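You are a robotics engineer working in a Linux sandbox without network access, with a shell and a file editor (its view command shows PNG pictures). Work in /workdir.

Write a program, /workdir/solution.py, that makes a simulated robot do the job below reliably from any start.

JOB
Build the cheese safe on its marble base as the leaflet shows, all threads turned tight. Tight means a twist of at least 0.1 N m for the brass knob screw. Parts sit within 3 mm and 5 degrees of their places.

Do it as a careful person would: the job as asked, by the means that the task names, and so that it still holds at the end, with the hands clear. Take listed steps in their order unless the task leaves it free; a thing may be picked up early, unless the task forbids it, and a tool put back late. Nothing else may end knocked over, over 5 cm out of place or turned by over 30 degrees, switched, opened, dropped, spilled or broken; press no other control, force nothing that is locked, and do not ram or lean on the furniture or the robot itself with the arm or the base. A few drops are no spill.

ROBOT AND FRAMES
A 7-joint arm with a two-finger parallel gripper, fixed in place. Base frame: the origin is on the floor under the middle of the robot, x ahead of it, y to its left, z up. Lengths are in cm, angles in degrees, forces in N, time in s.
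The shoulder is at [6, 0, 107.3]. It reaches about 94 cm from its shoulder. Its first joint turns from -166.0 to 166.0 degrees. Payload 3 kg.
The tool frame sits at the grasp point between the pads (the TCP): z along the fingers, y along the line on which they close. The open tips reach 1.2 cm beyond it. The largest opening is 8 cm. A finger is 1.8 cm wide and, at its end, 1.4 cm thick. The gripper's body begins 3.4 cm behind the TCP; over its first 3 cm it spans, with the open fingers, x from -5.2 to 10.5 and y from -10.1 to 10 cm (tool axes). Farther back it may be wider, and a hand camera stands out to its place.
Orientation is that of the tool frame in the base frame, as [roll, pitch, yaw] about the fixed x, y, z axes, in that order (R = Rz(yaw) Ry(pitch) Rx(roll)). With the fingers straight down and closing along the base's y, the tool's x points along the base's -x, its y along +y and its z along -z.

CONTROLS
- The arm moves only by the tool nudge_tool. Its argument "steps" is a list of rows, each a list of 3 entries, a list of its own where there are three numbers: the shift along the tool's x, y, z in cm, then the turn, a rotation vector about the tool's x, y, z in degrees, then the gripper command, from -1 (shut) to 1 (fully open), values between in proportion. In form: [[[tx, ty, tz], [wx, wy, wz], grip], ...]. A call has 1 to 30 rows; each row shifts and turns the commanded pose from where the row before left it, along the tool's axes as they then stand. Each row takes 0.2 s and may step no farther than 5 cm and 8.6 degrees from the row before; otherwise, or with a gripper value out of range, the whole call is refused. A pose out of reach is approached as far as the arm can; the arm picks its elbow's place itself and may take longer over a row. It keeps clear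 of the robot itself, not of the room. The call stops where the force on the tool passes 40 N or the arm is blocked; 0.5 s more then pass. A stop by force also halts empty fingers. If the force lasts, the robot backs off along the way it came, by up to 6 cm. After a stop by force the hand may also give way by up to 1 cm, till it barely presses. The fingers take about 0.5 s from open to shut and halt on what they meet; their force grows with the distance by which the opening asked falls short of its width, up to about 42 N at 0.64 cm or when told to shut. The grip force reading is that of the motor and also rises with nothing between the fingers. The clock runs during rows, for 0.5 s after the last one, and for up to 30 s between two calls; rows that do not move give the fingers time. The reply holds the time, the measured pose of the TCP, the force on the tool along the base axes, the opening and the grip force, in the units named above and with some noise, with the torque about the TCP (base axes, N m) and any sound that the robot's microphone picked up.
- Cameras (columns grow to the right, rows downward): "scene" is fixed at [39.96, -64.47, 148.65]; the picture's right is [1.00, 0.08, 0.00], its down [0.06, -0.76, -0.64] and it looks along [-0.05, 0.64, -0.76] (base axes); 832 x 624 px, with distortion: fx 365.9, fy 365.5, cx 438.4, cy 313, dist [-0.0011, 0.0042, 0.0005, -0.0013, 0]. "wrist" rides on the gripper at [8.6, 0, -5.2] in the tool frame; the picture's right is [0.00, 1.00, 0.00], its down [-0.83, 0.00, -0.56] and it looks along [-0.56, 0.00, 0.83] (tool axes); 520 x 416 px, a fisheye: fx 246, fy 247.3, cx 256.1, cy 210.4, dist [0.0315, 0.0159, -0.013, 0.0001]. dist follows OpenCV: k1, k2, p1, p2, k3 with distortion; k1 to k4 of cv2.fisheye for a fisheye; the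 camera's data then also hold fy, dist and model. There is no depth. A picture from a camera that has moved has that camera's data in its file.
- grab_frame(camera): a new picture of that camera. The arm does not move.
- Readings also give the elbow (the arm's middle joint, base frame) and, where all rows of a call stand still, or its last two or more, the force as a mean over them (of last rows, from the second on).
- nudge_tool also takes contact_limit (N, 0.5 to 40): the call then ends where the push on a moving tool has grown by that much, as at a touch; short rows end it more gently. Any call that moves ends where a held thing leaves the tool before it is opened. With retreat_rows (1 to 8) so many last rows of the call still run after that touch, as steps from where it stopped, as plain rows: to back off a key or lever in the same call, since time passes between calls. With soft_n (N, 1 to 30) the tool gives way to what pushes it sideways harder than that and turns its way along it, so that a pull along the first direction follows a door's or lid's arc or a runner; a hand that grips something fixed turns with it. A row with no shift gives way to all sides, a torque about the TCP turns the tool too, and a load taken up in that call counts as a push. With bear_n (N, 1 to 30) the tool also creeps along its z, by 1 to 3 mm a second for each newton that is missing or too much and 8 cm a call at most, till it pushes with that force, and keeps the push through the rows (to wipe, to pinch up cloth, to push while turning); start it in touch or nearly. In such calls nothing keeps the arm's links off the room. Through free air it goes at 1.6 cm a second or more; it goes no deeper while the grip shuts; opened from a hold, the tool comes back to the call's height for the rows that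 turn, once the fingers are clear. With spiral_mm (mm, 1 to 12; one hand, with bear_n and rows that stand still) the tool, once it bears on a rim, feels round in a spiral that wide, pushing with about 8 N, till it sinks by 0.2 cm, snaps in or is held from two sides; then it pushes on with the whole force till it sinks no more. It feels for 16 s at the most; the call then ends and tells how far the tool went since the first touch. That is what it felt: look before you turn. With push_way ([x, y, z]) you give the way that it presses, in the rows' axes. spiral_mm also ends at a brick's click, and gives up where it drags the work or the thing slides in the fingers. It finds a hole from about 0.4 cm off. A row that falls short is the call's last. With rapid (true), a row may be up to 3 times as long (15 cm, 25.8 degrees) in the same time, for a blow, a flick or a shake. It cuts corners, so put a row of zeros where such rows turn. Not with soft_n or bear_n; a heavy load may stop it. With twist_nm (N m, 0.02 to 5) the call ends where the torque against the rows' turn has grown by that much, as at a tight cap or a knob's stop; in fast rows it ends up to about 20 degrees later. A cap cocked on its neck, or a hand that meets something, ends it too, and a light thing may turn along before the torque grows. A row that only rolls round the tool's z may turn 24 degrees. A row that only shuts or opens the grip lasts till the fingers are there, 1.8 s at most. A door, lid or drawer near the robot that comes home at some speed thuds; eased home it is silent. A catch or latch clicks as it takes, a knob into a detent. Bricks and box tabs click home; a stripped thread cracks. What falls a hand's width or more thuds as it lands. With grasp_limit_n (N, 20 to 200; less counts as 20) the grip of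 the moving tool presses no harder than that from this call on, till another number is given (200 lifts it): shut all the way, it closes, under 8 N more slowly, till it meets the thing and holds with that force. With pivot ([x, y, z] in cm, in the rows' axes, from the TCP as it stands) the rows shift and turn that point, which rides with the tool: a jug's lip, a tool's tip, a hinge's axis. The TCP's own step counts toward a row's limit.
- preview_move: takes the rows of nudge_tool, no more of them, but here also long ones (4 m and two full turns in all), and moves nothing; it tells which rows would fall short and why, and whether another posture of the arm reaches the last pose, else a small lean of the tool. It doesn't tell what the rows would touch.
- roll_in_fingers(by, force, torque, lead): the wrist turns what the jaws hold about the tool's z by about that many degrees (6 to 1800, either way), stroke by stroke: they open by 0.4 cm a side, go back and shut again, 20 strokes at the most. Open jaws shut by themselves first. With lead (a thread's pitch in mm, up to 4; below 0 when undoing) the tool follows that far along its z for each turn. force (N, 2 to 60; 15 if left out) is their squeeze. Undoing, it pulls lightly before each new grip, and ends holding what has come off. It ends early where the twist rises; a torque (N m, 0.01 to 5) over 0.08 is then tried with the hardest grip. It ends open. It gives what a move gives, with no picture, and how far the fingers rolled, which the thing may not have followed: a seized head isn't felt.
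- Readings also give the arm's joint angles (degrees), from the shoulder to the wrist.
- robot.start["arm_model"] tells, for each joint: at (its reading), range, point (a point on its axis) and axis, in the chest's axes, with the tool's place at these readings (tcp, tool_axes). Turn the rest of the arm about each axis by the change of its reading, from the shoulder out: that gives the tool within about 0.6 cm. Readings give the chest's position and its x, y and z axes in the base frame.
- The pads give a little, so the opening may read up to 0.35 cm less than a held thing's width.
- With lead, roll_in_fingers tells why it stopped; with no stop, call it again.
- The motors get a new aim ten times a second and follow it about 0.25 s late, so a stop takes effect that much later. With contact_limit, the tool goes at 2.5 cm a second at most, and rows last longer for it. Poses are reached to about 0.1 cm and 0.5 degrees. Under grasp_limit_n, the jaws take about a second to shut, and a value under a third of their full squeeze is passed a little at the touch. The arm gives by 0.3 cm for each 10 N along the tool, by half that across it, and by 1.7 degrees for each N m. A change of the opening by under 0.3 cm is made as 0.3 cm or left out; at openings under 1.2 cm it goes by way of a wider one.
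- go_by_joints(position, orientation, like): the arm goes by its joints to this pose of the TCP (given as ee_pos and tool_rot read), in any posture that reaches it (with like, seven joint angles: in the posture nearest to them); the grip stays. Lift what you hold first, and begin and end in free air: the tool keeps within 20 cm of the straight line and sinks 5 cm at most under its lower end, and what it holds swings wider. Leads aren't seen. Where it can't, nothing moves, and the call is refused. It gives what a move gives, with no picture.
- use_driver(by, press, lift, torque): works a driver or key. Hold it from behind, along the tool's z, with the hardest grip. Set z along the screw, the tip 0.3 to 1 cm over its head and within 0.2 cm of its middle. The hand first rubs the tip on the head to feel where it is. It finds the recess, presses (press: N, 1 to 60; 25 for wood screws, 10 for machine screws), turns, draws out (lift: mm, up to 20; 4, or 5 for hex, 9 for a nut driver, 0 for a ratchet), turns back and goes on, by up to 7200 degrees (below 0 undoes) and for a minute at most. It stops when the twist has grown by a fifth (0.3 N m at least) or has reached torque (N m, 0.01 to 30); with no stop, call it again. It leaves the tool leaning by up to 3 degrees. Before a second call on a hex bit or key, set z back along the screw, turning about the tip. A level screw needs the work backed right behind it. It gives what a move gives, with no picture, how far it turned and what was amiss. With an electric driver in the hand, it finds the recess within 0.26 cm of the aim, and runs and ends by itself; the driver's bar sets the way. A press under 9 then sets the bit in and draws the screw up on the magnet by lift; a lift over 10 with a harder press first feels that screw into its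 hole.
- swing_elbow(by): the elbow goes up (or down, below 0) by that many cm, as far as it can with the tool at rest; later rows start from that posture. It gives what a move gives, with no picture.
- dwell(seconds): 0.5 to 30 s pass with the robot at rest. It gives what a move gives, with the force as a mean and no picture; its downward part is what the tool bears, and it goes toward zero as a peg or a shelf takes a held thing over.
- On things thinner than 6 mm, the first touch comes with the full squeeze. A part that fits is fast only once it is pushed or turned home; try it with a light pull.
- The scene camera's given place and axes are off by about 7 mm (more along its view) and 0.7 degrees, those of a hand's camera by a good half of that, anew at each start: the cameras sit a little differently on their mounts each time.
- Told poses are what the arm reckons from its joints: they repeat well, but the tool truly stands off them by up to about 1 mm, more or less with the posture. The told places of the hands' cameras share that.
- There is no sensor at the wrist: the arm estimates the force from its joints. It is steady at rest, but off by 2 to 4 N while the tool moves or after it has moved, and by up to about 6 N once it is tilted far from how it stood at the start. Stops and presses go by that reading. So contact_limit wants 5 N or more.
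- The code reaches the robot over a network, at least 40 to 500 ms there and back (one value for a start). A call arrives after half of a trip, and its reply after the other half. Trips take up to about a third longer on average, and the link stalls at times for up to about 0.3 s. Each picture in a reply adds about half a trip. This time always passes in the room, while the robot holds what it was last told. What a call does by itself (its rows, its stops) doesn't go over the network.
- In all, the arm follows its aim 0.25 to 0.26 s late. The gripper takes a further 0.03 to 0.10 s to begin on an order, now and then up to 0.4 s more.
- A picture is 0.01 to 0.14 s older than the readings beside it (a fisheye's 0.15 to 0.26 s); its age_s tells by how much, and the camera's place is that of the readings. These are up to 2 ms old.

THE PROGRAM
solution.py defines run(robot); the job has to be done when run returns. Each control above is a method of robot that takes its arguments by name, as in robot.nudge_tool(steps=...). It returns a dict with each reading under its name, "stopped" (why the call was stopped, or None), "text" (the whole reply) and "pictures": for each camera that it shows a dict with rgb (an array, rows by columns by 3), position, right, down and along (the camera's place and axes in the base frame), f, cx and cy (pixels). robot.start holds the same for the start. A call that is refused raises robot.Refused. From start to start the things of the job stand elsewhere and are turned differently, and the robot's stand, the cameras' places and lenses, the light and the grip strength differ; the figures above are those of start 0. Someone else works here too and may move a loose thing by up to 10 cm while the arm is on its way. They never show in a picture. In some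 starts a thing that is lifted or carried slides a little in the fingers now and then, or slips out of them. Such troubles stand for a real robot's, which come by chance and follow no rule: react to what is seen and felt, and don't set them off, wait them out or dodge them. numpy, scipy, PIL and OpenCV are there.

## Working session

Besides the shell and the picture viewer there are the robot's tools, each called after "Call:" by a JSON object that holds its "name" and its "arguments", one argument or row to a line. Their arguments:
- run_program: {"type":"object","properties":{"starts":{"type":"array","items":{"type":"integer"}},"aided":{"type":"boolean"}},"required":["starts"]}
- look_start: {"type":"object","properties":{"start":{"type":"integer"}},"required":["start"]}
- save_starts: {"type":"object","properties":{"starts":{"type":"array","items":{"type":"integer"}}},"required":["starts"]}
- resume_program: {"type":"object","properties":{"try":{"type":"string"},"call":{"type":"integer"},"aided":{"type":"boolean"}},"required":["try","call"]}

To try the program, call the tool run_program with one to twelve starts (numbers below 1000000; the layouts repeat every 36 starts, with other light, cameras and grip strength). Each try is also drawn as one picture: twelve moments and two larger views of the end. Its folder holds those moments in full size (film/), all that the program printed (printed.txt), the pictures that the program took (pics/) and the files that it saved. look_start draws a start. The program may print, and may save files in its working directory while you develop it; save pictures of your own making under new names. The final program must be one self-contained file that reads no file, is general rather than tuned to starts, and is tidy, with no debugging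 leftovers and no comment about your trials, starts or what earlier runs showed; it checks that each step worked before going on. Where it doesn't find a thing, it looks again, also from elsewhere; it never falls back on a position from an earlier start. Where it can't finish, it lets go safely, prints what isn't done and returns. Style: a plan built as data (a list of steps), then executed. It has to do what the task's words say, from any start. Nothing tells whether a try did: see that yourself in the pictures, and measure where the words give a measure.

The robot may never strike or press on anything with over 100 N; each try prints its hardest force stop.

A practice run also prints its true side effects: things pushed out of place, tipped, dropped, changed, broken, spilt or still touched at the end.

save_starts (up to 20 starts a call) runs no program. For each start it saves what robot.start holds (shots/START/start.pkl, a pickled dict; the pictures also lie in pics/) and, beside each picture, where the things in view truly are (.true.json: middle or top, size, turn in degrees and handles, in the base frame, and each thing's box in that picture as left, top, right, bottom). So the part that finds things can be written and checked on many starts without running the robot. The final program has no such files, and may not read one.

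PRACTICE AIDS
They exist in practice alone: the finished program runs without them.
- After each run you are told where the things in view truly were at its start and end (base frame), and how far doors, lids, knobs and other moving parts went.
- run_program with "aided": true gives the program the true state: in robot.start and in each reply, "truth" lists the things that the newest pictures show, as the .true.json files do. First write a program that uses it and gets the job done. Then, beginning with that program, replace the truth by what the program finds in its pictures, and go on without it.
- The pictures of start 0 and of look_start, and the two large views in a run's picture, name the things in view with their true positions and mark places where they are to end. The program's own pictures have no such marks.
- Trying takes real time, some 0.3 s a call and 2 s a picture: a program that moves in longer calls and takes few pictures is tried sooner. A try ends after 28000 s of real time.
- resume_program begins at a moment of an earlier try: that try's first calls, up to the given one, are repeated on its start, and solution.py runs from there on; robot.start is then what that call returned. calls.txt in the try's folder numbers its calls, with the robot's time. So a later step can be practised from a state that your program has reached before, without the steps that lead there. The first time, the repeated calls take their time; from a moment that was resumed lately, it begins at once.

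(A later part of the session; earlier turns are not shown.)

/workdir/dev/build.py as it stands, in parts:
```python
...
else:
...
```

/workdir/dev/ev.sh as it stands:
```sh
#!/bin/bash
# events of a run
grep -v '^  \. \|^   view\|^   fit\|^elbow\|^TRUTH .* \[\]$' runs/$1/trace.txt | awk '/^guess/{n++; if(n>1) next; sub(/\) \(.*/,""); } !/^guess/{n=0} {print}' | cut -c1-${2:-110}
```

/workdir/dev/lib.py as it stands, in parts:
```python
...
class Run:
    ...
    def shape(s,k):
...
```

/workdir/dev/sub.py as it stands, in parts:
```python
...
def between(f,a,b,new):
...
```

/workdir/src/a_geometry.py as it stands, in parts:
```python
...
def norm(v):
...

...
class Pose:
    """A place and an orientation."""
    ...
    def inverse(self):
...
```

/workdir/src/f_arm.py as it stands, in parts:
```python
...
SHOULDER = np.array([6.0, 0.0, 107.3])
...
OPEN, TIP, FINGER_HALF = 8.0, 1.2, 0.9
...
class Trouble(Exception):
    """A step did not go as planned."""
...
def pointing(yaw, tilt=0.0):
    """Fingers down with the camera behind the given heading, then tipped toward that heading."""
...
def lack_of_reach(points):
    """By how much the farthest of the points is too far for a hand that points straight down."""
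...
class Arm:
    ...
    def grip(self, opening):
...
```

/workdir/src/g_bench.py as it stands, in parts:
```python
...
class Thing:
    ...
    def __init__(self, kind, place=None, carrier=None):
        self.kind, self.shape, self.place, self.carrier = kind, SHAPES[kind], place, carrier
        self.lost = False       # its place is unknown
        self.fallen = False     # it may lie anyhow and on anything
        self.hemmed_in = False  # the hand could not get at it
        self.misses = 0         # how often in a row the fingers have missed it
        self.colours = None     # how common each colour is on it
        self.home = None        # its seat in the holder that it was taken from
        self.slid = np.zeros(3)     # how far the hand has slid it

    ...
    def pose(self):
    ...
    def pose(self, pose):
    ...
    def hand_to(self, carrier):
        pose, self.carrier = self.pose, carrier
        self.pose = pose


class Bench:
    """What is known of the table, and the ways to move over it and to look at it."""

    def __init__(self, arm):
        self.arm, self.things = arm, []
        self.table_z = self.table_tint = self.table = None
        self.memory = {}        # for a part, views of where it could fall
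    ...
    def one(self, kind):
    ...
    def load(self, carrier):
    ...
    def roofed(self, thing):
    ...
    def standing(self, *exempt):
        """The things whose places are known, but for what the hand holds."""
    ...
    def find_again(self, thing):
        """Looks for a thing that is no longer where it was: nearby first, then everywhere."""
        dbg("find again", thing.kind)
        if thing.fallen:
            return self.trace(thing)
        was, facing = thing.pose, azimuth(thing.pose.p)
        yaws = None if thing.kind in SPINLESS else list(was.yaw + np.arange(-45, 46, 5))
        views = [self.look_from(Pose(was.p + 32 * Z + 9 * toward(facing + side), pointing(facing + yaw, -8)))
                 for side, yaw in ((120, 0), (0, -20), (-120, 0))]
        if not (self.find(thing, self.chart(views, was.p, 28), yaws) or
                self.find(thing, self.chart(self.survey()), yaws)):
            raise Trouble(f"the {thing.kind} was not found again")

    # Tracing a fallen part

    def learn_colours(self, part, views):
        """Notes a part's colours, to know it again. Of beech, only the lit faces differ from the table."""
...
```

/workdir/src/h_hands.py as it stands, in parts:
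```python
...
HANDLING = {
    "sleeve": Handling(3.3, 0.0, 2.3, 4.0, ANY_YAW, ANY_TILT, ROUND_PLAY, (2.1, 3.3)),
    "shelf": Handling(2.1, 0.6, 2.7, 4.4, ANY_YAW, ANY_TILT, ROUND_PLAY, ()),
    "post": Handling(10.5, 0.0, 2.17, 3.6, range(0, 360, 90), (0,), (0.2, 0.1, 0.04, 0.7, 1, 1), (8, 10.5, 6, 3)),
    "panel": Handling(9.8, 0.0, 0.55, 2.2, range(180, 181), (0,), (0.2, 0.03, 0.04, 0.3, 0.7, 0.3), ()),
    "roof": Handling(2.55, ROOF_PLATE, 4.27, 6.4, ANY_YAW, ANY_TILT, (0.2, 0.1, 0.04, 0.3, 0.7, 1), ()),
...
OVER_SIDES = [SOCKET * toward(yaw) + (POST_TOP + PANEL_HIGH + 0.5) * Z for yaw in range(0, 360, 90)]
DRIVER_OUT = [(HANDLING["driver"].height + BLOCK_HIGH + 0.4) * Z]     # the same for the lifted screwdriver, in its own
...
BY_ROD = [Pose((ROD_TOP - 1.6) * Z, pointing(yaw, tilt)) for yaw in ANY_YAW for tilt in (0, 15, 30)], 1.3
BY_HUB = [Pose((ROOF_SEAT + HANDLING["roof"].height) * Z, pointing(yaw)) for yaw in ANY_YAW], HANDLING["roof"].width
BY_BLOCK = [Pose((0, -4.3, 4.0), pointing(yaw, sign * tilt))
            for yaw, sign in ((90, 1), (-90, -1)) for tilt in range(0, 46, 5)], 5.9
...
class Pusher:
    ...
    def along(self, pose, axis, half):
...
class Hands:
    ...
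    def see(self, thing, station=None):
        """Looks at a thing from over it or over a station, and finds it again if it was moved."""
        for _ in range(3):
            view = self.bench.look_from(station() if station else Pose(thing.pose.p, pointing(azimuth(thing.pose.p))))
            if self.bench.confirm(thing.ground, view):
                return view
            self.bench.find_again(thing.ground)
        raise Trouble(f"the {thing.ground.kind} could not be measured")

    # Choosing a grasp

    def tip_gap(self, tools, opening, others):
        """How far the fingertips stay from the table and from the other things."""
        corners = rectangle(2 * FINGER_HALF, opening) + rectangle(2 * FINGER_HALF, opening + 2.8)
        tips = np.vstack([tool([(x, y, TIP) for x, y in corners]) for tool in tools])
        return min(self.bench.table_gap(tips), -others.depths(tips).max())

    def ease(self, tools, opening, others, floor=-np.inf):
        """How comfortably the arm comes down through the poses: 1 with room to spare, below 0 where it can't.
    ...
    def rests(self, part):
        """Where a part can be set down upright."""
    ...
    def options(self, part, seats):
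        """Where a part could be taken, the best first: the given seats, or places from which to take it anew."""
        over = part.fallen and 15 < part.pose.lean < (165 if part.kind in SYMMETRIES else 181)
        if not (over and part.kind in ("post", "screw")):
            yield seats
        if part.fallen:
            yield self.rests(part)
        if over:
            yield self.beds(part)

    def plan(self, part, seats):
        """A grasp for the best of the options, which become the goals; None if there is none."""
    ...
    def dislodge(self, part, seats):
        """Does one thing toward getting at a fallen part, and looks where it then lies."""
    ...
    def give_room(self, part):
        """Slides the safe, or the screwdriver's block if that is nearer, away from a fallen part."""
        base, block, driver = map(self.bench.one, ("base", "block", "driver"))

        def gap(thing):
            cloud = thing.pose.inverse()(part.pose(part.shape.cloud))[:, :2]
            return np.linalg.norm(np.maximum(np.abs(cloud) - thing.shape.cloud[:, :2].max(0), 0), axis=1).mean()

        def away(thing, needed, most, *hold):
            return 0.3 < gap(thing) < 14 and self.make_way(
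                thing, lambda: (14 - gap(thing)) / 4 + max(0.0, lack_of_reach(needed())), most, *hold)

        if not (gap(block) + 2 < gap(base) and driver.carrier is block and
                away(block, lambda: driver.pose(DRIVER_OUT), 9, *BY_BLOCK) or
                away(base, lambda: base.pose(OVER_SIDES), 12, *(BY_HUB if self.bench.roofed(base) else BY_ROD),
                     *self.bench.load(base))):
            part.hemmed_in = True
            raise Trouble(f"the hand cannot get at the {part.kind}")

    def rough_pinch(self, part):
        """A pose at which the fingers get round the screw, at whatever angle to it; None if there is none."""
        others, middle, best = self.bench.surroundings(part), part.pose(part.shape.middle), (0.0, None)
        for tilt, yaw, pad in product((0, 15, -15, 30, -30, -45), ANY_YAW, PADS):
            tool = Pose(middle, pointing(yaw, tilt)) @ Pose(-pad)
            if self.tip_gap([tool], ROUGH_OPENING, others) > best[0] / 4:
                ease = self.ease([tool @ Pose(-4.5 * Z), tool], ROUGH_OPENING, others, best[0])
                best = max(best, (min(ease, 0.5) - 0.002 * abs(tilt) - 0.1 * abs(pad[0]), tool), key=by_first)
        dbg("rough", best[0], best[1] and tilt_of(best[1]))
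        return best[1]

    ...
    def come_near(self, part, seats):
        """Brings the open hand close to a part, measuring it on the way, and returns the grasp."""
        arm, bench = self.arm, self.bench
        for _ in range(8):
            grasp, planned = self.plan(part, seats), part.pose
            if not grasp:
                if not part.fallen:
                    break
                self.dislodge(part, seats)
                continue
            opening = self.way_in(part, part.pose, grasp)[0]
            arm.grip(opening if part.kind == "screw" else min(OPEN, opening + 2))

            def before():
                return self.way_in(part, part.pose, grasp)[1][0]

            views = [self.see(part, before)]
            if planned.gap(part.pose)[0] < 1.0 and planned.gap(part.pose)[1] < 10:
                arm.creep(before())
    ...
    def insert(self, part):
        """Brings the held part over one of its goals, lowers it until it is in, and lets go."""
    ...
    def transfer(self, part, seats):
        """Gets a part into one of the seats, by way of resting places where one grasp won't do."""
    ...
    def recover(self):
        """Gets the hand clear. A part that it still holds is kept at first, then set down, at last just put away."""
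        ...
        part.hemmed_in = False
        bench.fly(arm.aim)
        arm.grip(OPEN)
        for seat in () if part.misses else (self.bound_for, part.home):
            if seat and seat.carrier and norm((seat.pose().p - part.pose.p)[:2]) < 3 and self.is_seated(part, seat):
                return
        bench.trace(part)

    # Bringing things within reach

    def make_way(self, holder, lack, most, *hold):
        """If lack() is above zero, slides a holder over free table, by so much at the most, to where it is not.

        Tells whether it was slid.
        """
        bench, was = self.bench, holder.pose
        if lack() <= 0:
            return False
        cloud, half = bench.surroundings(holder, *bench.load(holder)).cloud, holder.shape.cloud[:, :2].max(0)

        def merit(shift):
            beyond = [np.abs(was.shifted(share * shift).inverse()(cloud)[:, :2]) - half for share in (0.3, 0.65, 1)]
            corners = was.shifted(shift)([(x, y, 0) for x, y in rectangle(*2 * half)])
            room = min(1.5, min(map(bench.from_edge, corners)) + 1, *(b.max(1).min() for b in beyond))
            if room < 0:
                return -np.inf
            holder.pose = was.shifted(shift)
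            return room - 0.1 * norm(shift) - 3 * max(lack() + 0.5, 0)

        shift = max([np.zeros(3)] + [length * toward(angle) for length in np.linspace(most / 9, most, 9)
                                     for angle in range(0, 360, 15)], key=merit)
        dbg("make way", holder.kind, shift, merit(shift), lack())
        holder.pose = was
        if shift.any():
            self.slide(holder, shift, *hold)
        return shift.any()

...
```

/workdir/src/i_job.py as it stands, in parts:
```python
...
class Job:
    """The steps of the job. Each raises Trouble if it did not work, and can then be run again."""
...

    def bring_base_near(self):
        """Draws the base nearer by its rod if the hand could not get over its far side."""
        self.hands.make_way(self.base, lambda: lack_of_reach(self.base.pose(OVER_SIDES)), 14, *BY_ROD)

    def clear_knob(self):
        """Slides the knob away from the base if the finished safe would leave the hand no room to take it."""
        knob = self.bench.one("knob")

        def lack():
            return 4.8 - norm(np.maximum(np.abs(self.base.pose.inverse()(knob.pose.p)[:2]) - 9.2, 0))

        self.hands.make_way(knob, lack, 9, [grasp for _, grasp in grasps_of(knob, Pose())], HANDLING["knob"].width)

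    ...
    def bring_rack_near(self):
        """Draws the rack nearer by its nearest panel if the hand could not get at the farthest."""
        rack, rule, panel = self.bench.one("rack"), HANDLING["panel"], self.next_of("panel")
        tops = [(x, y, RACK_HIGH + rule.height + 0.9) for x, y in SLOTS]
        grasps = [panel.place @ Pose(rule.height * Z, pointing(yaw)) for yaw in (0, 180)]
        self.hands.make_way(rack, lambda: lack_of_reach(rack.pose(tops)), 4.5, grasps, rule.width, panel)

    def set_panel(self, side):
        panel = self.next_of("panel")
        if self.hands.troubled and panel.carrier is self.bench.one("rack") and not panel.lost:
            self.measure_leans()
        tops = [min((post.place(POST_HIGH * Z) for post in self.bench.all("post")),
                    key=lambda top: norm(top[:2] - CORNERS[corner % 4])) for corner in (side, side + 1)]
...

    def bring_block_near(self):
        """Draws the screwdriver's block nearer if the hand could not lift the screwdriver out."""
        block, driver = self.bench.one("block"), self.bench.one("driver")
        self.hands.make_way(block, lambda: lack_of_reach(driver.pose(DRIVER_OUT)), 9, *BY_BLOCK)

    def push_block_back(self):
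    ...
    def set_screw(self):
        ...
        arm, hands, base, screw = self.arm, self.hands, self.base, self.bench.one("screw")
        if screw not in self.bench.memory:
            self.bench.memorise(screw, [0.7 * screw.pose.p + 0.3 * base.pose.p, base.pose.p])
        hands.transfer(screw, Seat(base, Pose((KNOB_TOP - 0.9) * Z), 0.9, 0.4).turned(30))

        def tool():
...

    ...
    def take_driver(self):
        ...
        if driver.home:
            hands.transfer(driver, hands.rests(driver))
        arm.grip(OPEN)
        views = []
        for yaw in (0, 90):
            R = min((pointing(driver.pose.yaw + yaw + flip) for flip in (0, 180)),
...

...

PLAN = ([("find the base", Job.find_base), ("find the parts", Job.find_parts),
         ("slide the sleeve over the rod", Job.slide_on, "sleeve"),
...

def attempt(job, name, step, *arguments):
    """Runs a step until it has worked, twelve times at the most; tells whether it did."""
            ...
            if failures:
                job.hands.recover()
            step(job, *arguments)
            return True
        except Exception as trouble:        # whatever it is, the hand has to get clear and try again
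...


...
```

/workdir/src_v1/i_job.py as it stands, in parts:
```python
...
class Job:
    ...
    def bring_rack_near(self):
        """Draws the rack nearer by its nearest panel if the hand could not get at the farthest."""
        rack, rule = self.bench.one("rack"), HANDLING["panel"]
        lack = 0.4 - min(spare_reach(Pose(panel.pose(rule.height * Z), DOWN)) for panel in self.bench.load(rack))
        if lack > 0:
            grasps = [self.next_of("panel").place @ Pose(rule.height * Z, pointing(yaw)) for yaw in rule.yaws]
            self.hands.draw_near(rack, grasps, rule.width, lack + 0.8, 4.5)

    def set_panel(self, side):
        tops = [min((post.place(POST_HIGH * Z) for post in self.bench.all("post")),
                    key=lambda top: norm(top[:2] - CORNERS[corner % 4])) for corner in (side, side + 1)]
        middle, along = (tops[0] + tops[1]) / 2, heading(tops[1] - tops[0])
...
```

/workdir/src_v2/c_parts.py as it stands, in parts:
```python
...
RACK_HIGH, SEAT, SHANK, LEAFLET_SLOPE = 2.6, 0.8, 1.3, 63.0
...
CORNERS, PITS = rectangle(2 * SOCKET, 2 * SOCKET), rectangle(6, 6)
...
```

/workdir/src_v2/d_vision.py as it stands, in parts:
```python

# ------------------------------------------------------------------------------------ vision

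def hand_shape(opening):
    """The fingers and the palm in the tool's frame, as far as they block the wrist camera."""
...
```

View /workdir/runs/061_start43/film.png

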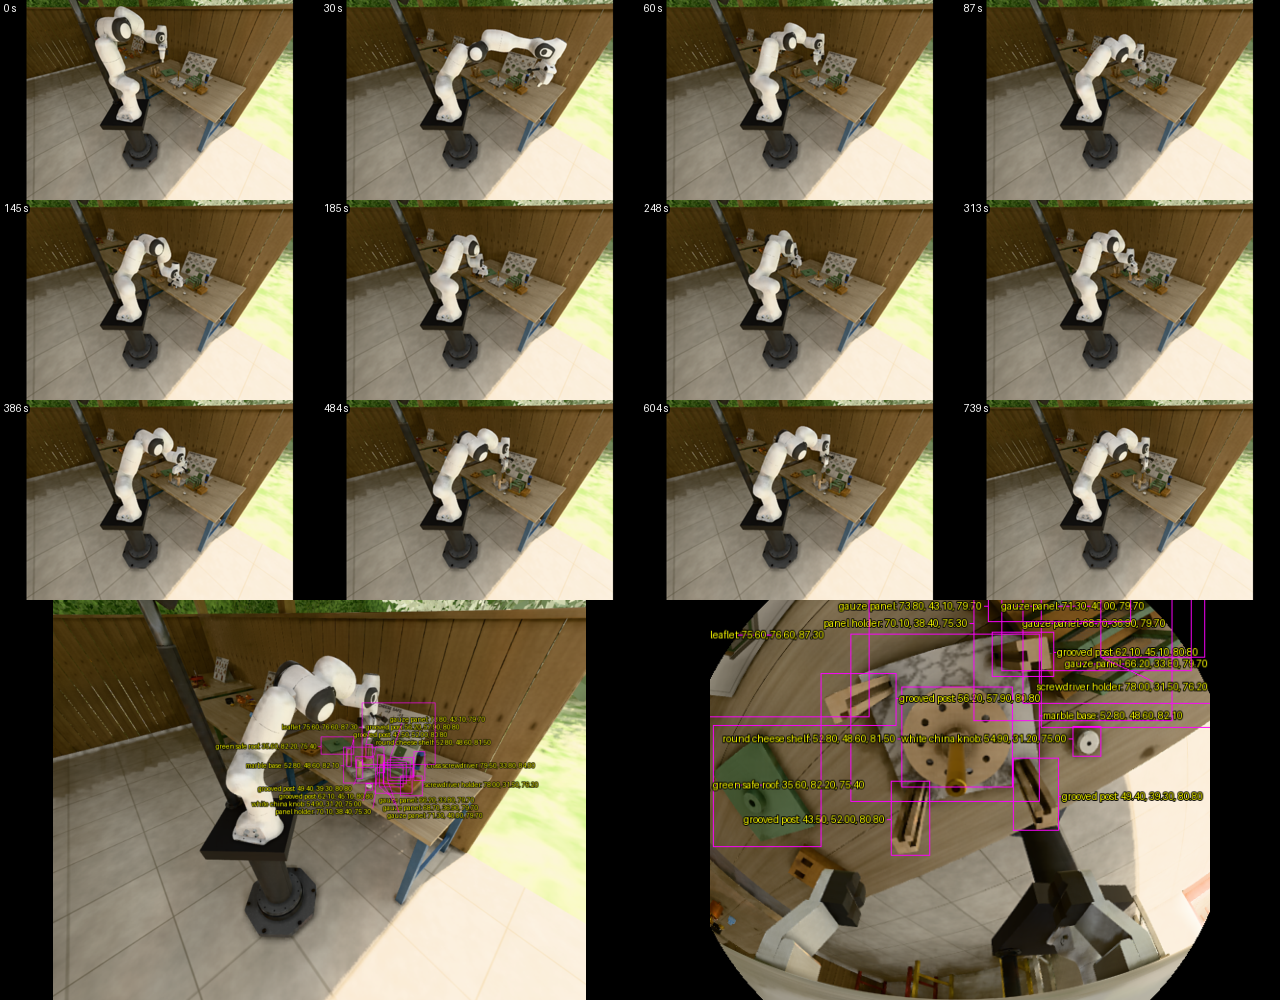

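```bash
cd /workdir && cat > /tmp/t2.py <<'EOF'
import sys; sys.path.insert(0,'dev'); from sub import *
sub('g','''        self.misses = 0 ''','''        self.doubted = False    # it may have been shoved by a thing that was moved
        self.misses = 0 ''')
sub('g','''        self.pose = pose


class Bench:''','''        self.pose = pose

    def gaps_to(self, other):
        """How far the points of another thing are from this one's footprint."""
        cloud = self.pose.inverse()(other.pose(other.shape.cloud))[:, :2]
        return np.linalg.norm(np.maximum(np.abs(cloud) - self.shape.cloud[:, :2].max(0), 0), axis=1)


class Bench:''')
sub('g','''            raise Trouble(f"the {thing.kind} was not found again")

    # Tracing''','''            raise Trouble(f"the {thing.kind} was not found again")
        for other in self.standing():
            other.doubted |= other.carrier is None and thing.gaps_to(other).min() < norm(thing.pose.p - was.p) + 1

    # Tracing''')
between('h','''        """Slides the safe, or the screwdriver's block if''','''    def rough_pinch''','''        """Slides the safe, or the screwdriver's block if that is nearer, away from a part."""
        base, block, driver = map(self.bench.one, ("base", "block", "driver"))

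        def gap(thing):
            return thing.gaps_to(part).mean()

        def away(thing, needed, most, *hold):
            return 0.3 < gap(thing) < 14 and self.make_way(
                thing, lambda: (14 - gap(thing)) / 4 + max(0.0, lack_of_reach(needed())), most, *hold)

        if not (gap(block) + 2 < gap(base) and driver.carrier is block and
                away(block, lambda: driver.pose(DRIVER_OUT), 9, *BY_BLOCK) or
                away(base, lambda: base.pose(OVER_SIDES), 12, *self.hold_on(base))):
            part.hemmed_in = True
            raise Trouble(f"the hand cannot get at the {part.kind}")

''')
sub('h','''                if not part.fallen:
                    break
                self.dislodge(part, seats)
                continue
''','''                if part.fallen:
                    self.dislodge(part, seats)
                elif not self.take_stock():
                    self.give_room(part)
                continue
''')
sub('h','''    # Choosing a grasp
''','''    def take_stock(self):
        """Once the hand is empty, looks at what was moved and at all that it may have shoved along.

        Tells whether there was any such thing.
        """
        doubted = [thing for thing in self.bench.standing() if thing.doubted and thing.carrier is None]
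        if self.held or not doubted:
            return False
        thing = min(doubted, key=lambda thing: thing.kind == "base")
        thing.doubted, self.troubled = False, True
        self.arm.grip(OPEN)
        self.see(thing)
        if not self.take_stock() and thing.kind == "base":
            self.bring_base_near()
        return True

    # Choosing a grasp
''')
sub('h','''    # Bringing things within reach

''','''    # Bringing things within reach

    def hold_on(self, base):
        """The grasps by which the safe can be slid, their width, and what the fingers may come close to."""
        return *(BY_HUB if self.bench.roofed(base) else BY_ROD), *self.bench.load(base)

    def bring_base_near(self):
        """Draws the base nearer if the hand could not get over its far side."""
        base = self.bench.one("base")
        self.make_way(base, lambda: lack_of_reach(base.pose(OVER_SIDES)), 14, *self.hold_on(base))

''')
sub('h','''        if lack() <= 0:
            return False''','''        if self.held or lack() <= 0:
            return False''')
between('i','    def bring_base_near','    def clear_knob','')
sub('i','''        """Slides the knob away from the base if the finished safe would leave the hand no room to take it."""
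        knob = self.bench.one("knob")
''','''        """Brings the base within reach, and slides the knob away if the safe would leave no room to take it."""
        knob = self.bench.one("knob")
        self.hands.bring_base_near()
''')
sub('i','def clear_knob','def make_room')
between('i','''        rack, rule, panel = self.bench.one("rack")''','''    def set_panel''','''        rack, rule = self.bench.one("rack"), HANDLING["panel"]
        panels = sorted(self.bench.load(rack), key=lambda panel: norm(panel.pose.p - SHOULDER))
        if panels:
            tops = [(*panel.place.p[:2], RACK_HIGH + rule.height + 0.9) for panel in panels]
            grasps = [panels[0].place @ Pose(rule.height * Z, pointing(yaw)) for yaw in (0, 180)]
            most = int(9 - 2 * norm(rack.slid)) / 2     # it has to end within 5 cm of its place
            self.hands.make_way(rack, lambda: lack_of_reach(rack.pose(tops)), most, grasps, rule.width, panels[0])

''')
sub('i','''    def set_panel(self, side):
''','''    def set_panel(self, side):
        self.bring_rack_near()
''')
sub('i','''        self.hands.make_way(block, lambda: lack_of_reach(driver.pose(DRIVER_OUT)), 9, *BY_BLOCK)
''','''        if driver.carrier is block:
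            self.hands.make_way(block, lambda: lack_of_reach(driver.pose(DRIVER_OUT)), 9, *BY_BLOCK)
''')
sub('i','''        if screw not in self.bench.memory:
''','''        self.bring_block_near()
        if screw not in self.bench.memory:
''')
sub('i','''            hands.transfer(driver, hands.rests(driver))
        arm.grip(OPEN)
''','''            hands.transfer(driver, hands.rests(driver))
        self.bring_block_near()
        arm.grip(OPEN)
''')
between('i','PLAN = (','def attempt','''PLAN = [("find the base", Job.find_base),
        ("find the parts", Job.find_parts),
        ("slide the sleeve over the rod", Job.slide_on, "sleeve"),
        ("slide the shelf over the rod", Job.slide_on, "shelf"),
        ("make room to work", Job.make_room),
        ("see how the posts are turned", Job.read_grooves),
        *[(f"set post {i + 1}", Job.set_post, corner) for i, corner in enumerate(CORNERS)],
        ("check the posts", Job.check_posts),
        *[(f"slide in panel {side + 1}", Job.set_panel, side) for side in range(4)],
        ("put on the roof", Job.slide_on, "roof"),
        ("put on the knob", Job.slide_on, "knob"),
        ("run the screw into the knob", Job.set_screw),
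        ("tighten the screw", Job.tighten),
        ("put the screwdriver back", Job.return_driver),
        ("push its block back", Job.push_block_back),
        ("take the hand away", Job.withdraw)]


''')
sub('i','''                job.hands.recover()
''','''                job.hands.recover()
            job.hands.take_stock()
''')
sub('d','\n# ------------------------------------------------------------------------------------ vision','\n\n# ------------------------------------------------------------------------------------ vision')
EOF
python3 /tmp/t2.py; python3 dev/lint.py; grep -n "BY_ROD" src/*.py; python3 dev/build.py resume 061_start43 'set post 4'
```

```text
unused globals ['run']
unread attrs set()
undefined set()
2830 lines
src/h_hands.py:46:BY_ROD = [Pose((ROD_TOP - 1.6) * Z, pointing(yaw, tilt)) for yaw in ANY_YAW for tilt in (0, 15, 30)], 1.3
src/h_hands.py:761:        return *(BY_HUB if self.bench.roofed(base) else BY_ROD), *self.bench.load(base)
src/i_job.py:48:            hands.make_way(self.base, lambda: 0.1 - hands.best_grasp(part, seats, -1)[0], 12, *BY_ROD)
resume runs/061_start43 call 167
```

Call:
{"name": "resume_program", "arguments": {
  "try": "runs/061_start43",
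  "call": 167,
  "aided": true
}}

```text
start 43: the program ran to its end; ended at 1357 s after 372 calls; force stops 0; side effects: none; picture: runs/062_start43/film.png
truly, at the start (base frame, cm): marble base middle [48.7, 55.9, 82.1], turned -45.0 degrees; beech spacer sleeve middle [44.1, 41.5, 76.1], turned 161.0 degrees; round cheese shelf middle [25.8, 59.9, 75.1], turned -52.0 degrees; grooved post middle [13.6, 71.9, 80.8], turned -33.0 degrees; grooved post middle [18.6, 68.6, 80.8], turned -33.0 degrees; grooved post middle [21.9, 73.6, 80.8], turned -33.0 degrees; grooved post middle [16.9, 76.9, 80.8], turned -33.0 degrees; gauze panel middle [61.9, 42.9, 79.7], turned -51.0 degrees; gauze panel middle [65.0, 45.4, 79.7], turned -51.0 degrees; gauze panel middle [68.1, 48.0, 79.7], turned -51.0 degrees; gauze panel middle [71.2, 50.5, 79.7], turned -51.0 degrees; green safe roof middle [35.6, 82.2, 75.4], turned -152.0 degrees; white china knob middle [54.9, 31.2, 75.0], turned 171.0 degrees
truly, at the end (base frame, cm): marble base middle [52.4, 48.1, 82.1], turned -65.0 degrees; beech spacer sleeve middle [52.4, 48.2, 78.3], turned 154.0 degrees; round cheese shelf middle [52.4, 48.1, 81.5], turned -75.0 degrees; grooved post middle [43.1, 51.5, 80.8], turned -65.0 degrees; grooved post middle [49.1, 38.8, 80.8], turned 25.0 degrees; grooved post middle [61.8, 44.9, 80.8], turned 115.0 degrees; gauze panel middle [49.4, 54.5, 81.1], turned 25.0 degrees; gauze panel middle [46.1, 45.2, 81.1], turned 116.0 degrees; gauze panel middle [55.5, 41.9, 81.1], turned 25.0 degrees; gauze panel middle [58.8, 51.2, 81.1], turned 115.0 degrees; green safe roof middle [52.4, 48.2, 87.6], turned -64.0 degrees; white china knob middle [52.4, 48.2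, 90.0], turned 108.0 degrees; brass knob screw middle [52.4, 48.1, 90.5], turned -9.0 degrees; cross screwdriver middle [80.1, 33.3, 84.8], turned -144.0 degrees; screwdriver holder middle [78.1, 31.1, 76.2], turned -39.0 degrees; panel holder middle [69.5, 37.8, 75.3], turned -39.0 degrees
The cheese safe is built.
```

```bash
cd /workdir; bash dev/ev.sh 062_start43 130 | grep -v "^grooves\|^width\|^down\|^grasp" | head -40; python3 dev/build.py
```

```text
STEP set post 4 call 169 cpu 1
MOVED base [48.8 55.9 82.1] -> [52.8 49.5 82.1] calls 179 180
MOVED rack [66.6 46.7 75.3] -> [69.8 39.3 75.3] calls 170 180
MOVED base [52.8 49.5 82.1] -> [52.8 48.3 82.1] calls 180 181
MOVED rack [69.8 39.3 75.3] -> [70.2 38.3 75.3] calls 180 181
find again base
find base [(1.42, array([52.4 , 48.16, 73.95]))]
MOVED block [75.  35.1 76.2] -> [78.2 31.4 76.2] calls 170 193
stuck post [0. 0. 0.] [ 0.11  0.11 -0.04]
stuck post [0. 0. 0.] [ 0.05 -0.01 -0.01]
stuck post [0.  0.1 0. ] [ 0.01  0.14 -0.05]
STEP check the posts call 218 cpu 9
find again rack
find rack [(1.7, array([70.3 , 38.01, 73.95]))]
find again block
find block [(2.08, array([78.33, 31.33, 73.95]))]
STEP slide in panel 1 call 262 cpu 14
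make way rack [-0.87 -0.5   0.  ] 0.01 -0.98
slide rack [-0.87 -0.5   0.  ] 0.87 0.0
STEP slide in panel 2 call 295 cpu 16
STEP slide in panel 3 call 317 cpu 18
STEP slide in panel 4 call 338 cpu 20
STEP put on the roof call 360 cpu 21
STEP put on the knob call 392 cpu 27
stuck knob [0. 0. 0.] [-0.06 -0.01 -0.02]
spiral [ 0.05 -0.06  0.  ] 0.09
STEP run the screw into the knob call 414 cpu 29
make way block [-0. -7.  0.] 0.8 -0.65
slide block [-0. -7.  0.] 0.43 5.0
MOVED block [78.4 31.3 76.3] -> [78.3 24.2 76.4] calls 420 421
screw top 0.42
STEP tighten the screw call 491 cpu 34
driven 81.0 the twist has grown -0.01
STEP put the screwdriver back call 514 cpu 36
STEP push its block back call 526 cpu 37
slide block [ 0.07  7.03 -0.  ] 0.87 15.0
MOVED block [78.2 24.2 76.3] -> [78.1 31.1 76.3] calls 532 533
STEP take the hand away call 538 cpu 38
END cpu 38
```

Call:
{"name": "run_program", "arguments": {
  "starts": [38,41,42,44,45,46,48,49],
  "aided": true
}}

```text
start 38: the program ran to its end; ended at 1100 s after 427 calls; force stops 0; side effects: none; picture: runs/063_start38/film.png
truly, at the start (base frame, cm): marble base middle [46.0, 51.3, 82.1], turned -137.0 degrees; beech spacer sleeve middle [32.7, 32.9, 76.1], turned -39.0 degrees; round cheese shelf middle [20.6, 58.2, 75.1], turned -69.0 degrees; grooved post middle [5.0, 67.6, 80.8], turned -37.0 degrees; grooved post middle [9.8, 64.0, 80.8], turned -37.0 degrees; grooved post middle [13.4, 68.8, 80.8], turned -37.0 degrees; grooved post middle [8.7, 72.4, 80.8], turned -37.0 degrees; gauze panel middle [56.3, 32.6, 79.7], turned -43.0 degrees; gauze panel middle [59.0, 35.5, 79.7], turned -43.0 degrees; gauze panel middle [61.8, 38.4, 79.7], turned -43.0 degrees; gauze panel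 middle [64.5, 41.3, 79.7], turned -43.0 degrees; green safe roof middle [34.2, 72.3, 75.4], turned -46.0 degrees; white china knob middle [68.9, 49.1, 75.0], turned -135.0 degrees; cross screwdriver middle [74.9, 27.1, 84.8], turned -152.0 degrees; panel holder middle [60.4, 37.0, 75.3], turned -43.0 degrees; screwdriver holder middle [72.6, 25.6, 76.2], turned -58.0 degrees
truly, at the end (base frame, cm): marble base middle [46.0, 51.3, 82.1], turned -137.0 degrees; beech spacer sleeve middle [46.0, 51.3, 78.3], turned -26.0 degrees; round cheese shelf middle [46.0, 51.3, 81.5], turned -116.0 degrees; grooved post middle [36.1, 51.6, 80.8], turned -47.0 degrees; grooved post middle [46.3, 61.2, 80.8], turned -136.0 degrees; grooved post middle [45.7, 41.4, 80.8], turned 42.0 degrees; grooved post middle [55.9, 51.0, 80.8], turned 133.0 degrees; gauze panel middle [41.2, 56.5, 81.1], turned 43.0 degrees; gauze panel middle [50.9, 46.2, 81.1], turned 43.0 degrees; gauze panel middle [51.1, 56.1, 81.1], turned 133.0 degrees; green safe roof middle [46.0, 51.3, 87.6], turned -47.0 degrees; white china knob middle [46.0, 51.3, 90.0], turned 177.0 degrees; brass knob screw middle [46.0, 51.3, 90.5], turned -169.0 degrees; cross screwdriver middle [75.0, 27.1, 84.8], turned -151.0 degrees; screwdriver holder middle [72.5, 25.6, 76.2], turned -57.0 degrees; panel holder middle [60.4, 37.0, 75.3], turned -43.0 degrees
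The cheese safe is built.

start 41: the program crashed; ended at 3155 s after 851 calls; force stops 0; side effects: none; picture: runs/063_start41/film.png
truly, at the start (base frame, cm): marble base middle [46.7, 45.5, 82.1], turned -50.0 degrees; beech spacer sleeve middle [40.2, 31.0, 76.1], turned -106.0 degrees; round cheese shelf middle [26.6, 50.1, 75.1], turned -46.0 degrees; grooved post middle [18.1, 66.7, 80.8], turned -48.0 degrees; grooved post middle [22.1, 62.2, 80.8], turned -48.0 degrees; grooved post middle [26.6, 66.3, 80.8], turned -48.0 degrees; grooved post middle [22.5, 70.7, 80.8], turned -48.0 degrees; gauze panel middle [59.9, 31.3, 79.7], turned -46.0 degrees; gauze panel middle [62.7, 34.1, 79.7], turned -46.0 degrees; gauze panel middle [65.6, 36.9, 79.7], turned -46.0 degrees; gauze panel middle [68.5, 39.6, 79.7], turned -46.0 degrees; green safe roof middle [38.1, 77.9, 75.4], turned 60.0 degrees; white china knob middle [57.4, 15.5, 75.0], turned 36.0 degrees; brass knob screw middle [70.8, 16.6, 78.0], turned -18.0 degrees; cross screwdriver middle [72.5, 22.1, 84.8], turned -112.0 degrees; panel holder middle [64.2, 35.5, 75.3], turned -46.0 degrees
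truly, at the end (base frame, cm): marble base middle [46.7, 45.5, 82.1], turned -50.0 degrees; round cheese shelf middle [46.7, 45.5, 81.5], turned -58.0 degrees; grooved post middle [36.9, 46.4, 80.8], turned -50.0 degrees; grooved post middle [47.6, 55.3, 80.8], turned -140.0 degrees; grooved post middle [45.9, 35.6, 80.8], turned 40.0 degrees; grooved post middle [56.6, 44.6, 80.8], turned 131.0 degrees; gauze panel middle [42.2, 50.9, 81.1], turned 40.0 degrees; gauze panel middle [62.9, 34.2, 79.8], turned -46.0 degrees; gauze panel middle [65.6, 36.9, 79.7], turned -46.0 degrees; gauze panel middle [68.5, 39.6, 79.7], turned -46.0 degrees; green safe roof middle [38.1, 77.9, 75.4], turned 60.0 degrees; white china knob middle [57.4, 15.5, 75.0], turned 36.0 degrees; brass knob screw middle [70.8, 16.6, 78.0], turned -18.0 degrees; cross screwdriver middle [72.5, 22.1, 84.8], turned -112.0 degrees; panel holder middle [64.2, 35.5, 75.3], turned -46.0 degrees; screwdriver holder middle [71.7, 19.4, 76.2], turned -18.0 degrees
slide in panel 2: it slipped out of the fingers
slide in panel 2: the panel was not found again
slide in panel 2: the panel was not found again
slide in panel 2: the panel was not found again
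slide in panel 2: the panel was not found again
slide in panel 2: the panel was not found again
slide in panel 2: the panel was not found again
too many calls

start 42: the program ran to its end; ended at 1456 s after 552 calls; force stops 0; side effects: none; picture: runs/063_start42/film.png
truly, at the start (base frame, cm): marble base middle [39.6, 39.6, 82.1], turned -45.0 degrees; beech spacer sleeve middle [61.7, 34.9, 76.1], turned 30.0 degrees; round cheese shelf middle [19.8, 46.4, 75.1], turned 147.0 degrees; grooved post middle [6.8, 60.4, 80.8], turned -61.0 degrees; grooved post middle [9.8, 55.2, 80.8], turned -61.0 degrees; grooved post middle [15.0, 58.1, 80.8], turned -61.0 degrees; grooved post middle [12.1, 63.3, 80.8], turned -61.0 degrees; gauze panel middle [48.4, 21.6, 79.7], turned -43.0 degrees; gauze panel middle [51.2, 24.5, 79.7], turned -43.0 degrees; gauze panel middle [53.9, 27.4, 79.7], turned -43.0 degrees; gauze panel middle [56.7, 30.3, 79.7], turned -43.0 degrees; green safe roof middle [32.2, 72.2, 75.4], turned 39.0 degrees; white china knob middle [44.0, 12.1, 75.0], turned -91.0 degrees; cross screwdriver middle [63.3, 17.0, 84.8], turned -134.0 degrees; panel holder middle [52.5, 25.9, 75.3], turned -43.0 degrees; screwdriver holder middle [61.6, 14.9, 76.2], turned -40.0 degrees
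truly, at the end (base frame, cm): marble base middle [39.6, 39.6, 82.1], turned -45.0 degrees; beech spacer sleeve middle [39.6, 39.6, 78.3], turned -139.0 degrees; round cheese shelf middle [39.6, 39.6, 81.5], turned 132.0 degrees; grooved post middle [39.6, 29.7, 80.8], turned 45.0 degrees; grooved post middle [39.6, 49.5, 80.8], turned -135.0 degrees; grooved post middle [29.7, 39.6, 80.8], turned -45.0 degrees; grooved post middle [49.5, 39.5, 80.8], turned 135.0 degrees; gauze panel middle [34.7, 44.6, 81.1], turned 45.0 degrees; gauze panel middle [44.6, 34.7, 81.1], turned 45.0 degrees; gauze panel middle [44.6, 44.5, 81.1], turned 135.0 degrees; green safe roof middle [39.6, 39.5, 87.6], turned 45.0 degrees; white china knob middle [39.6, 39.5, 90.0], turned -77.0 degrees; brass knob screw middle [39.6, 39.6, 90.5], turned -6.0 degrees; cross screwdriver middle [63.4, 16.7, 84.8], turned -164.0 degrees; screwdriver holder middle [61.6, 14.8, 76.2], turned -41.0 degrees; panel holder middle [52.5, 25.9, 75.3], turned -43.0 degrees
slide the sleeve over the rod: the sleeve does not go in
The cheese safe is built.

start 44: the program ran to its end; ended at 1303 s after 496 calls; force stops 0; side effects: none; picture: runs/063_start44/film.png
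truly, at the start (base frame, cm): marble base middle [50.2, 36.1, 82.1], turned -45.0 degrees; beech spacer sleeve middle [47.8, 21.0, 76.1], turned -168.0 degrees; round cheese shelf middle [29.5, 41.1, 75.1], turned -37.0 degrees; grooved post middle [15.2, 54.2, 80.8], turned -56.0 degrees; grooved post middle [18.6, 49.2, 80.8], turned -56.0 degrees; grooved post middle [23.5, 52.6, 80.8], turned -56.0 degrees; grooved post middle [20.2, 57.5, 80.8], turned -56.0 degrees; gauze panel middle [64.2, 21.7, 79.7], turned -41.0 degrees; gauze panel middle [66.8, 24.7, 79.7], turned -41.0 degrees; gauze panel middle [69.4, 27.8, 79.7], turned -41.0 degrees; gauze panel middle [72.0, 30.8, 79.7], turned -41.0 degrees; green safe roof middle [41.9, 60.3, 75.4], turned 130.0 degrees; white china knob middle [56.1, 16.3, 75.0], turned -102.0 degrees; post holder middle [19.4, 53.4, 75.1], turned -56.0 degrees
truly, at the end (base frame, cm): marble base middle [53.3, 44.0, 82.1], turned -44.0 degrees; beech spacer sleeve middle [53.3, 44.0, 78.3], turned -150.0 degrees; round cheese shelf middle [53.3, 43.9, 81.5], turned -51.0 degrees; grooved post middle [43.4, 43.7, 80.8], turned -44.0 degrees; grooved post middle [53.0, 53.9, 80.8], turned -134.0 degrees; grooved post middle [53.5, 34.1, 80.8], turned 47.0 degrees; grooved post middle [63.2, 44.2, 80.8], turned 136.0 degrees; gauze panel middle [48.2, 48.8, 81.1], turned 46.0 degrees; gauze panel middle [48.4, 38.9, 81.1], turned -43.0 degrees; gauze panel middle [58.3, 39.2, 81.1], turned 46.0 degrees; gauze panel middle [58.1, 49.0, 81.1], turned -44.0 degrees; green safe roof middle [53.3, 43.9, 87.6], turned 46.0 degrees; white china knob middle [53.3, 43.9, 90.0], turned -86.0 degrees; brass knob screw middle [53.3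, 44.0, 90.5], turned 5.0 degrees; cross screwdriver middle [75.7, 12.5, 84.8], turned -135.0 degrees; screwdriver holder middle [74.7, 10.0, 76.2], turned -16.0 degrees
find the base: the base could not be measured
set post 3: it slipped out of the fingers
The cheese safe is built.

start 45: the program ran to its end; ended at 1128 s after 424 calls; force stops 0; side effects: none; picture: runs/063_start45/film.png
truly, at the start (base frame, cm): marble base middle [49.4, 35.8, 82.1], turned -49.0 degrees; beech spacer sleeve middle [80.4, 21.1, 76.1], turned -31.0 degrees; round cheese shelf middle [31.3, 42.7, 75.1], turned -45.0 degrees; grooved post middle [17.5, 54.5, 80.8], turned -39.0 degrees; grooved post middle [22.2, 50.7, 80.8], turned -39.0 degrees; grooved post middle [26.0, 55.4, 80.8], turned -39.0 degrees; grooved post middle [21.3, 59.1, 80.8], turned -39.0 degrees; gauze panel middle [62.1, 20.8, 79.7], turned -45.0 degrees; gauze panel middle [65.0, 23.6, 79.7], turned -45.0 degrees; gauze panel middle [67.8, 26.4, 79.7], turned -45.0 degrees; gauze panel middle [70.6, 29.2, 79.7], turned -45.0 degrees; green safe roof middle [39.8, 62.7, 75.4], turned -137.0 degrees; white china knob middle [62.5, 43.0, 75.0], turned 72.0 degrees; panel holder middle [66.4, 25.0, 75.3], turned -45.0 degrees
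truly, at the end (base frame, cm): marble base middle [49.4, 35.8, 82.1], turned -49.0 degrees; beech spacer sleeve middle [49.4, 35.8, 78.3], turned -112.0 degrees; round cheese shelf middle [49.4, 35.9, 81.5], turned -88.0 degrees; grooved post middle [39.5, 36.6, 80.8], turned -48.0 degrees; grooved post middle [50.1, 45.7, 80.8], turned -139.0 degrees; grooved post middle [48.7, 26.0, 80.8], turned 41.0 degrees; grooved post middle [59.3, 35.1, 80.8], turned 131.0 degrees; gauze panel middle [44.8, 41.1, 81.1], turned 41.0 degrees; gauze panel middle [54.0, 30.6, 81.1], turned 41.0 degrees; gauze panel middle [54.7, 40.4, 81.1], turned -49.0 degrees; green safe roof middle [49.5, 35.9, 87.6], turned -139.0 degrees; white china knob middle [49.4, 35.8, 90.0], turned -66.0 degrees; brass knob screw middle [49.4, 35.8, 90.5], turned 16.0 degrees; cross screwdriver middle [74.8, 7.0, 84.8], turned -138.0 degrees; screwdriver holder middle [72.8, 5.0, 76.2], turned -45.0 degrees; panel holder middle [66.4, 25.0, 75.3], turned -45.0 degrees
The cheese safe is built.

start 46: the program ran to its end; ended at 1765 s after 620 calls; force stops 0; side effects: none; picture: runs/063_start46/film.png
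truly, at the start (base frame, cm): marble base middle [42.7, 42.7, 82.1], turned 129.0 degrees; beech spacer sleeve middle [49.0, 26.8, 76.1], turned -106.0 degrees; round cheese shelf middle [27.4, 53.5, 75.1], turned -41.0 degrees; grooved post middle [11.4, 64.7, 80.8], turned -50.0 degrees; grooved post middle [15.2, 60.1, 80.8], turned -50.0 degrees; grooved post middle [19.8, 64.0, 80.8], turned -50.0 degrees; grooved post middle [15.9, 68.5, 80.8], turned -50.0 degrees; gauze panel middle [60.7, 47.5, 79.7], turned -34.0 degrees; gauze panel middle [63.0, 50.8, 79.7], turned -34.0 degrees; gauze panel middle [65.2, 54.1, 79.7], turned -34.0 degrees; gauze panel middle [67.5, 57.4, 79.7], turned -34.0 degrees; green safe roof middle [34.1, 73.6, 75.4], turned -126.0 degrees; white china knob middle [59.1, 29.6, 75.0], turned -154.0 degrees; cross screwdriver middle [67.6, 22.5, 84.8], turned -166.0 degrees; screwdriver holder middle [65.0, 21.6, 76.2], turned -72.0 degrees
truly, at the end (base frame, cm): marble base middle [35.2, 44.5, 82.1], turned 128.0 degrees; round cheese shelf middle [35.2, 44.5, 81.5], turned -60.0 degrees; grooved post middle [25.3, 45.7, 80.8], turned -52.0 degrees; grooved post middle [34.1, 34.7, 80.8], turned 39.0 degrees; grooved post middle [45.0, 43.4, 80.8], turned 128.0 degrees; gauze panel middle [30.8, 50.0, 81.1], turned 39.0 degrees; gauze panel middle [29.7, 40.2, 81.1], turned 128.0 degrees; gauze panel middle [39.5, 39.1, 81.1], turned 39.0 degrees; gauze panel middle [40.7, 48.9, 81.1], turned 128.0 degrees; green safe roof middle [35.2, 44.5, 87.6], turned -142.0 degrees; white china knob middle [35.2, 44.6, 90.0], turned -121.0 degrees; cross screwdriver middle [67.7, 22.3, 84.8], turned -175.0 degrees; screwdriver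 holder middle [64.9, 21.5, 76.2], turned -72.0 degrees; panel holder middle [62.0, 49.0, 75.3], turned -34.0 degrees
set post 4: it slipped out of the fingers
slide in panel 2: it slipped out of the fingers
The cheese safe is built.

start 48: the program ran to its end; ended at 1396 s after 489 calls; force stops 0; side effects: none; picture: runs/063_start48/film.png
truly, at the start (base frame, cm): marble base middle [44.5, 50.3, 82.1], turned -51.0 degrees; beech spacer sleeve middle [36.2, 37.9, 76.1], turned -70.0 degrees; round cheese shelf middle [20.6, 59.1, 75.1], turned 18.0 degrees; grooved post middle [6.6, 70.6, 80.8], turned -44.0 degrees; grooved post middle [10.9, 66.4, 80.8], turned -44.0 degrees; grooved post middle [15.1, 70.7, 80.8], turned -44.0 degrees; grooved post middle [10.8, 74.9, 80.8], turned -44.0 degrees; gauze panel middle [57.0, 34.2, 79.7], turned -46.0 degrees; gauze panel middle [59.9, 36.9, 79.7], turned -46.0 degrees; gauze panel middle [62.7, 39.7, 79.7], turned -46.0 degrees; gauze panel middle [65.6, 42.5, 79.7], turned -46.0 degrees; green safe roof middle [33.2, 77.7, 75.4], turned 58.0 degrees; white china knob middle [48.8, 26.4, 75.0], turned 114.0 degrees; brass knob screw middle [60.3, 18.3, 78.0], turned -63.0 degrees; post holder middle [10.8, 70.6, 75.1], turned -44.0 degrees
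truly, at the end (base frame, cm): marble base middle [44.5, 50.3, 82.1], turned -51.0 degrees; beech spacer sleeve middle [44.4, 50.3, 78.3], turned -60.0 degrees; round cheese shelf middle [44.5, 50.3, 81.5], turned -22.0 degrees; grooved post middle [34.6, 51.4, 80.8], turned -51.0 degrees; grooved post middle [43.4, 40.5, 80.8], turned 39.0 degrees; grooved post middle [54.3, 49.3, 80.8], turned 129.0 degrees; gauze panel middle [39.0, 46.0, 81.1], turned 129.0 degrees; gauze panel middle [48.8, 44.9, 81.1], turned 39.0 degrees; gauze panel middle [49.9, 54.8, 81.1], turned 129.0 degrees; green safe roof middle [44.4, 50.3, 87.6], turned 39.0 degrees; white china knob middle [44.5, 50.4, 90.0], turned 152.0 degrees; brass knob screw middle [44.5, 50.3, 90.5], turned -161.0 degrees; cross screwdriver middle [65.4, 21.3, 84.8], turned -127.0 degrees; screwdriver holder middle [63.2, 19.8, 76.2], turned -62.0 degrees; panel holder middle [61.3, 38.3, 75.3], turned -46.0 degrees; leaflet middle [71.7, 61.9, 87.3], turned -40.0 degrees
tighten the screw: the screwdriver has shifted in the fingers
The cheese safe is built.

start 49: the program crashed; ended at 2518 s after 851 calls; force stops 0; side effects: none; picture: runs/063_start49/film.png
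truly, at the start (base frame, cm): marble base middle [52.2, 50.9, 82.1], turned -49.0 degrees; beech spacer sleeve middle [41.5, 40.3, 76.1], turned 65.0 degrees; round cheese shelf middle [30.4, 56.2, 75.1], turned 117.0 degrees; grooved post middle [13.9, 67.7, 80.8], turned -58.0 degrees; grooved post middle [17.1, 62.6, 80.8], turned -58.0 degrees; grooved post middle [22.2, 65.7, 80.8], turned -58.0 degrees; grooved post middle [19.0, 70.9, 80.8], turned -58.0 degrees; gauze panel middle [63.2, 33.0, 79.7], turned -43.0 degrees; gauze panel middle [65.9, 35.9, 79.7], turned -43.0 degrees; gauze panel middle [68.6, 38.9, 79.7], turned -43.0 degrees; gauze panel middle [71.3, 41.8, 79.7], turned -43.0 degrees; green safe roof middle [41.6, 75.1, 75.4], turned 104.0 degrees; white china knob middle [62.4, 15.6, 75.0], turned 101.0 degrees; brass knob screw middle [71.5, 18.1, 78.0], turned -34.0 degrees; panel holder middle [67.3, 37.4, 75.3], turned -43.0 degrees; post holder middle [18.0, 66.7, 75.1], turned -58.0 degrees
truly, at the end (base frame, cm): marble base middle [52.3, 50.9, 82.1], turned -49.0 degrees; round cheese shelf middle [52.3, 50.9, 81.5], turned 87.0 degrees; grooved post middle [51.6, 41.0, 80.8], turned 41.0 degrees; grooved post middle [52.9, 60.8, 80.8], turned -139.0 degrees; grooved post middle [42.4, 51.6, 80.8], turned -49.0 degrees; grooved post middle [62.1, 50.2, 80.8], turned 132.0 degrees; gauze panel middle [63.6, 32.1, 82.1], turned 156.0 degrees; gauze panel middle [65.9, 35.9, 79.7], turned -43.0 degrees; gauze panel middle [68.6, 38.9, 79.7], turned -43.0 degrees; gauze panel middle [71.3, 41.8, 79.7], turned -43.0 degrees; green safe roof middle [41.6, 75.1, 75.4], turned 104.0 degrees; white china knob middle [62.4, 15.6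, 75.0], turned 101.0 degrees; brass knob screw middle [71.5, 18.1, 78.0], turned -34.0 degrees; cross screwdriver middle [74.7, 22.9, 84.8], turned -128.0 degrees; panel holder middle [67.3, 37.4, 75.3], turned -43.0 degrees; screwdriver holder middle [73.2, 20.6, 76.2], turned -34.0 degrees
slide in panel 1: the panel does not go in
slide in panel 1: the panel does not go in
slide in panel 1: the panel was not found again
slide in panel 1: the panel was not found again
slide in panel 1: the panel was not found again
slide in panel 1: the panel was not found again
slide in panel 1: the panel was not found again
too many calls
```

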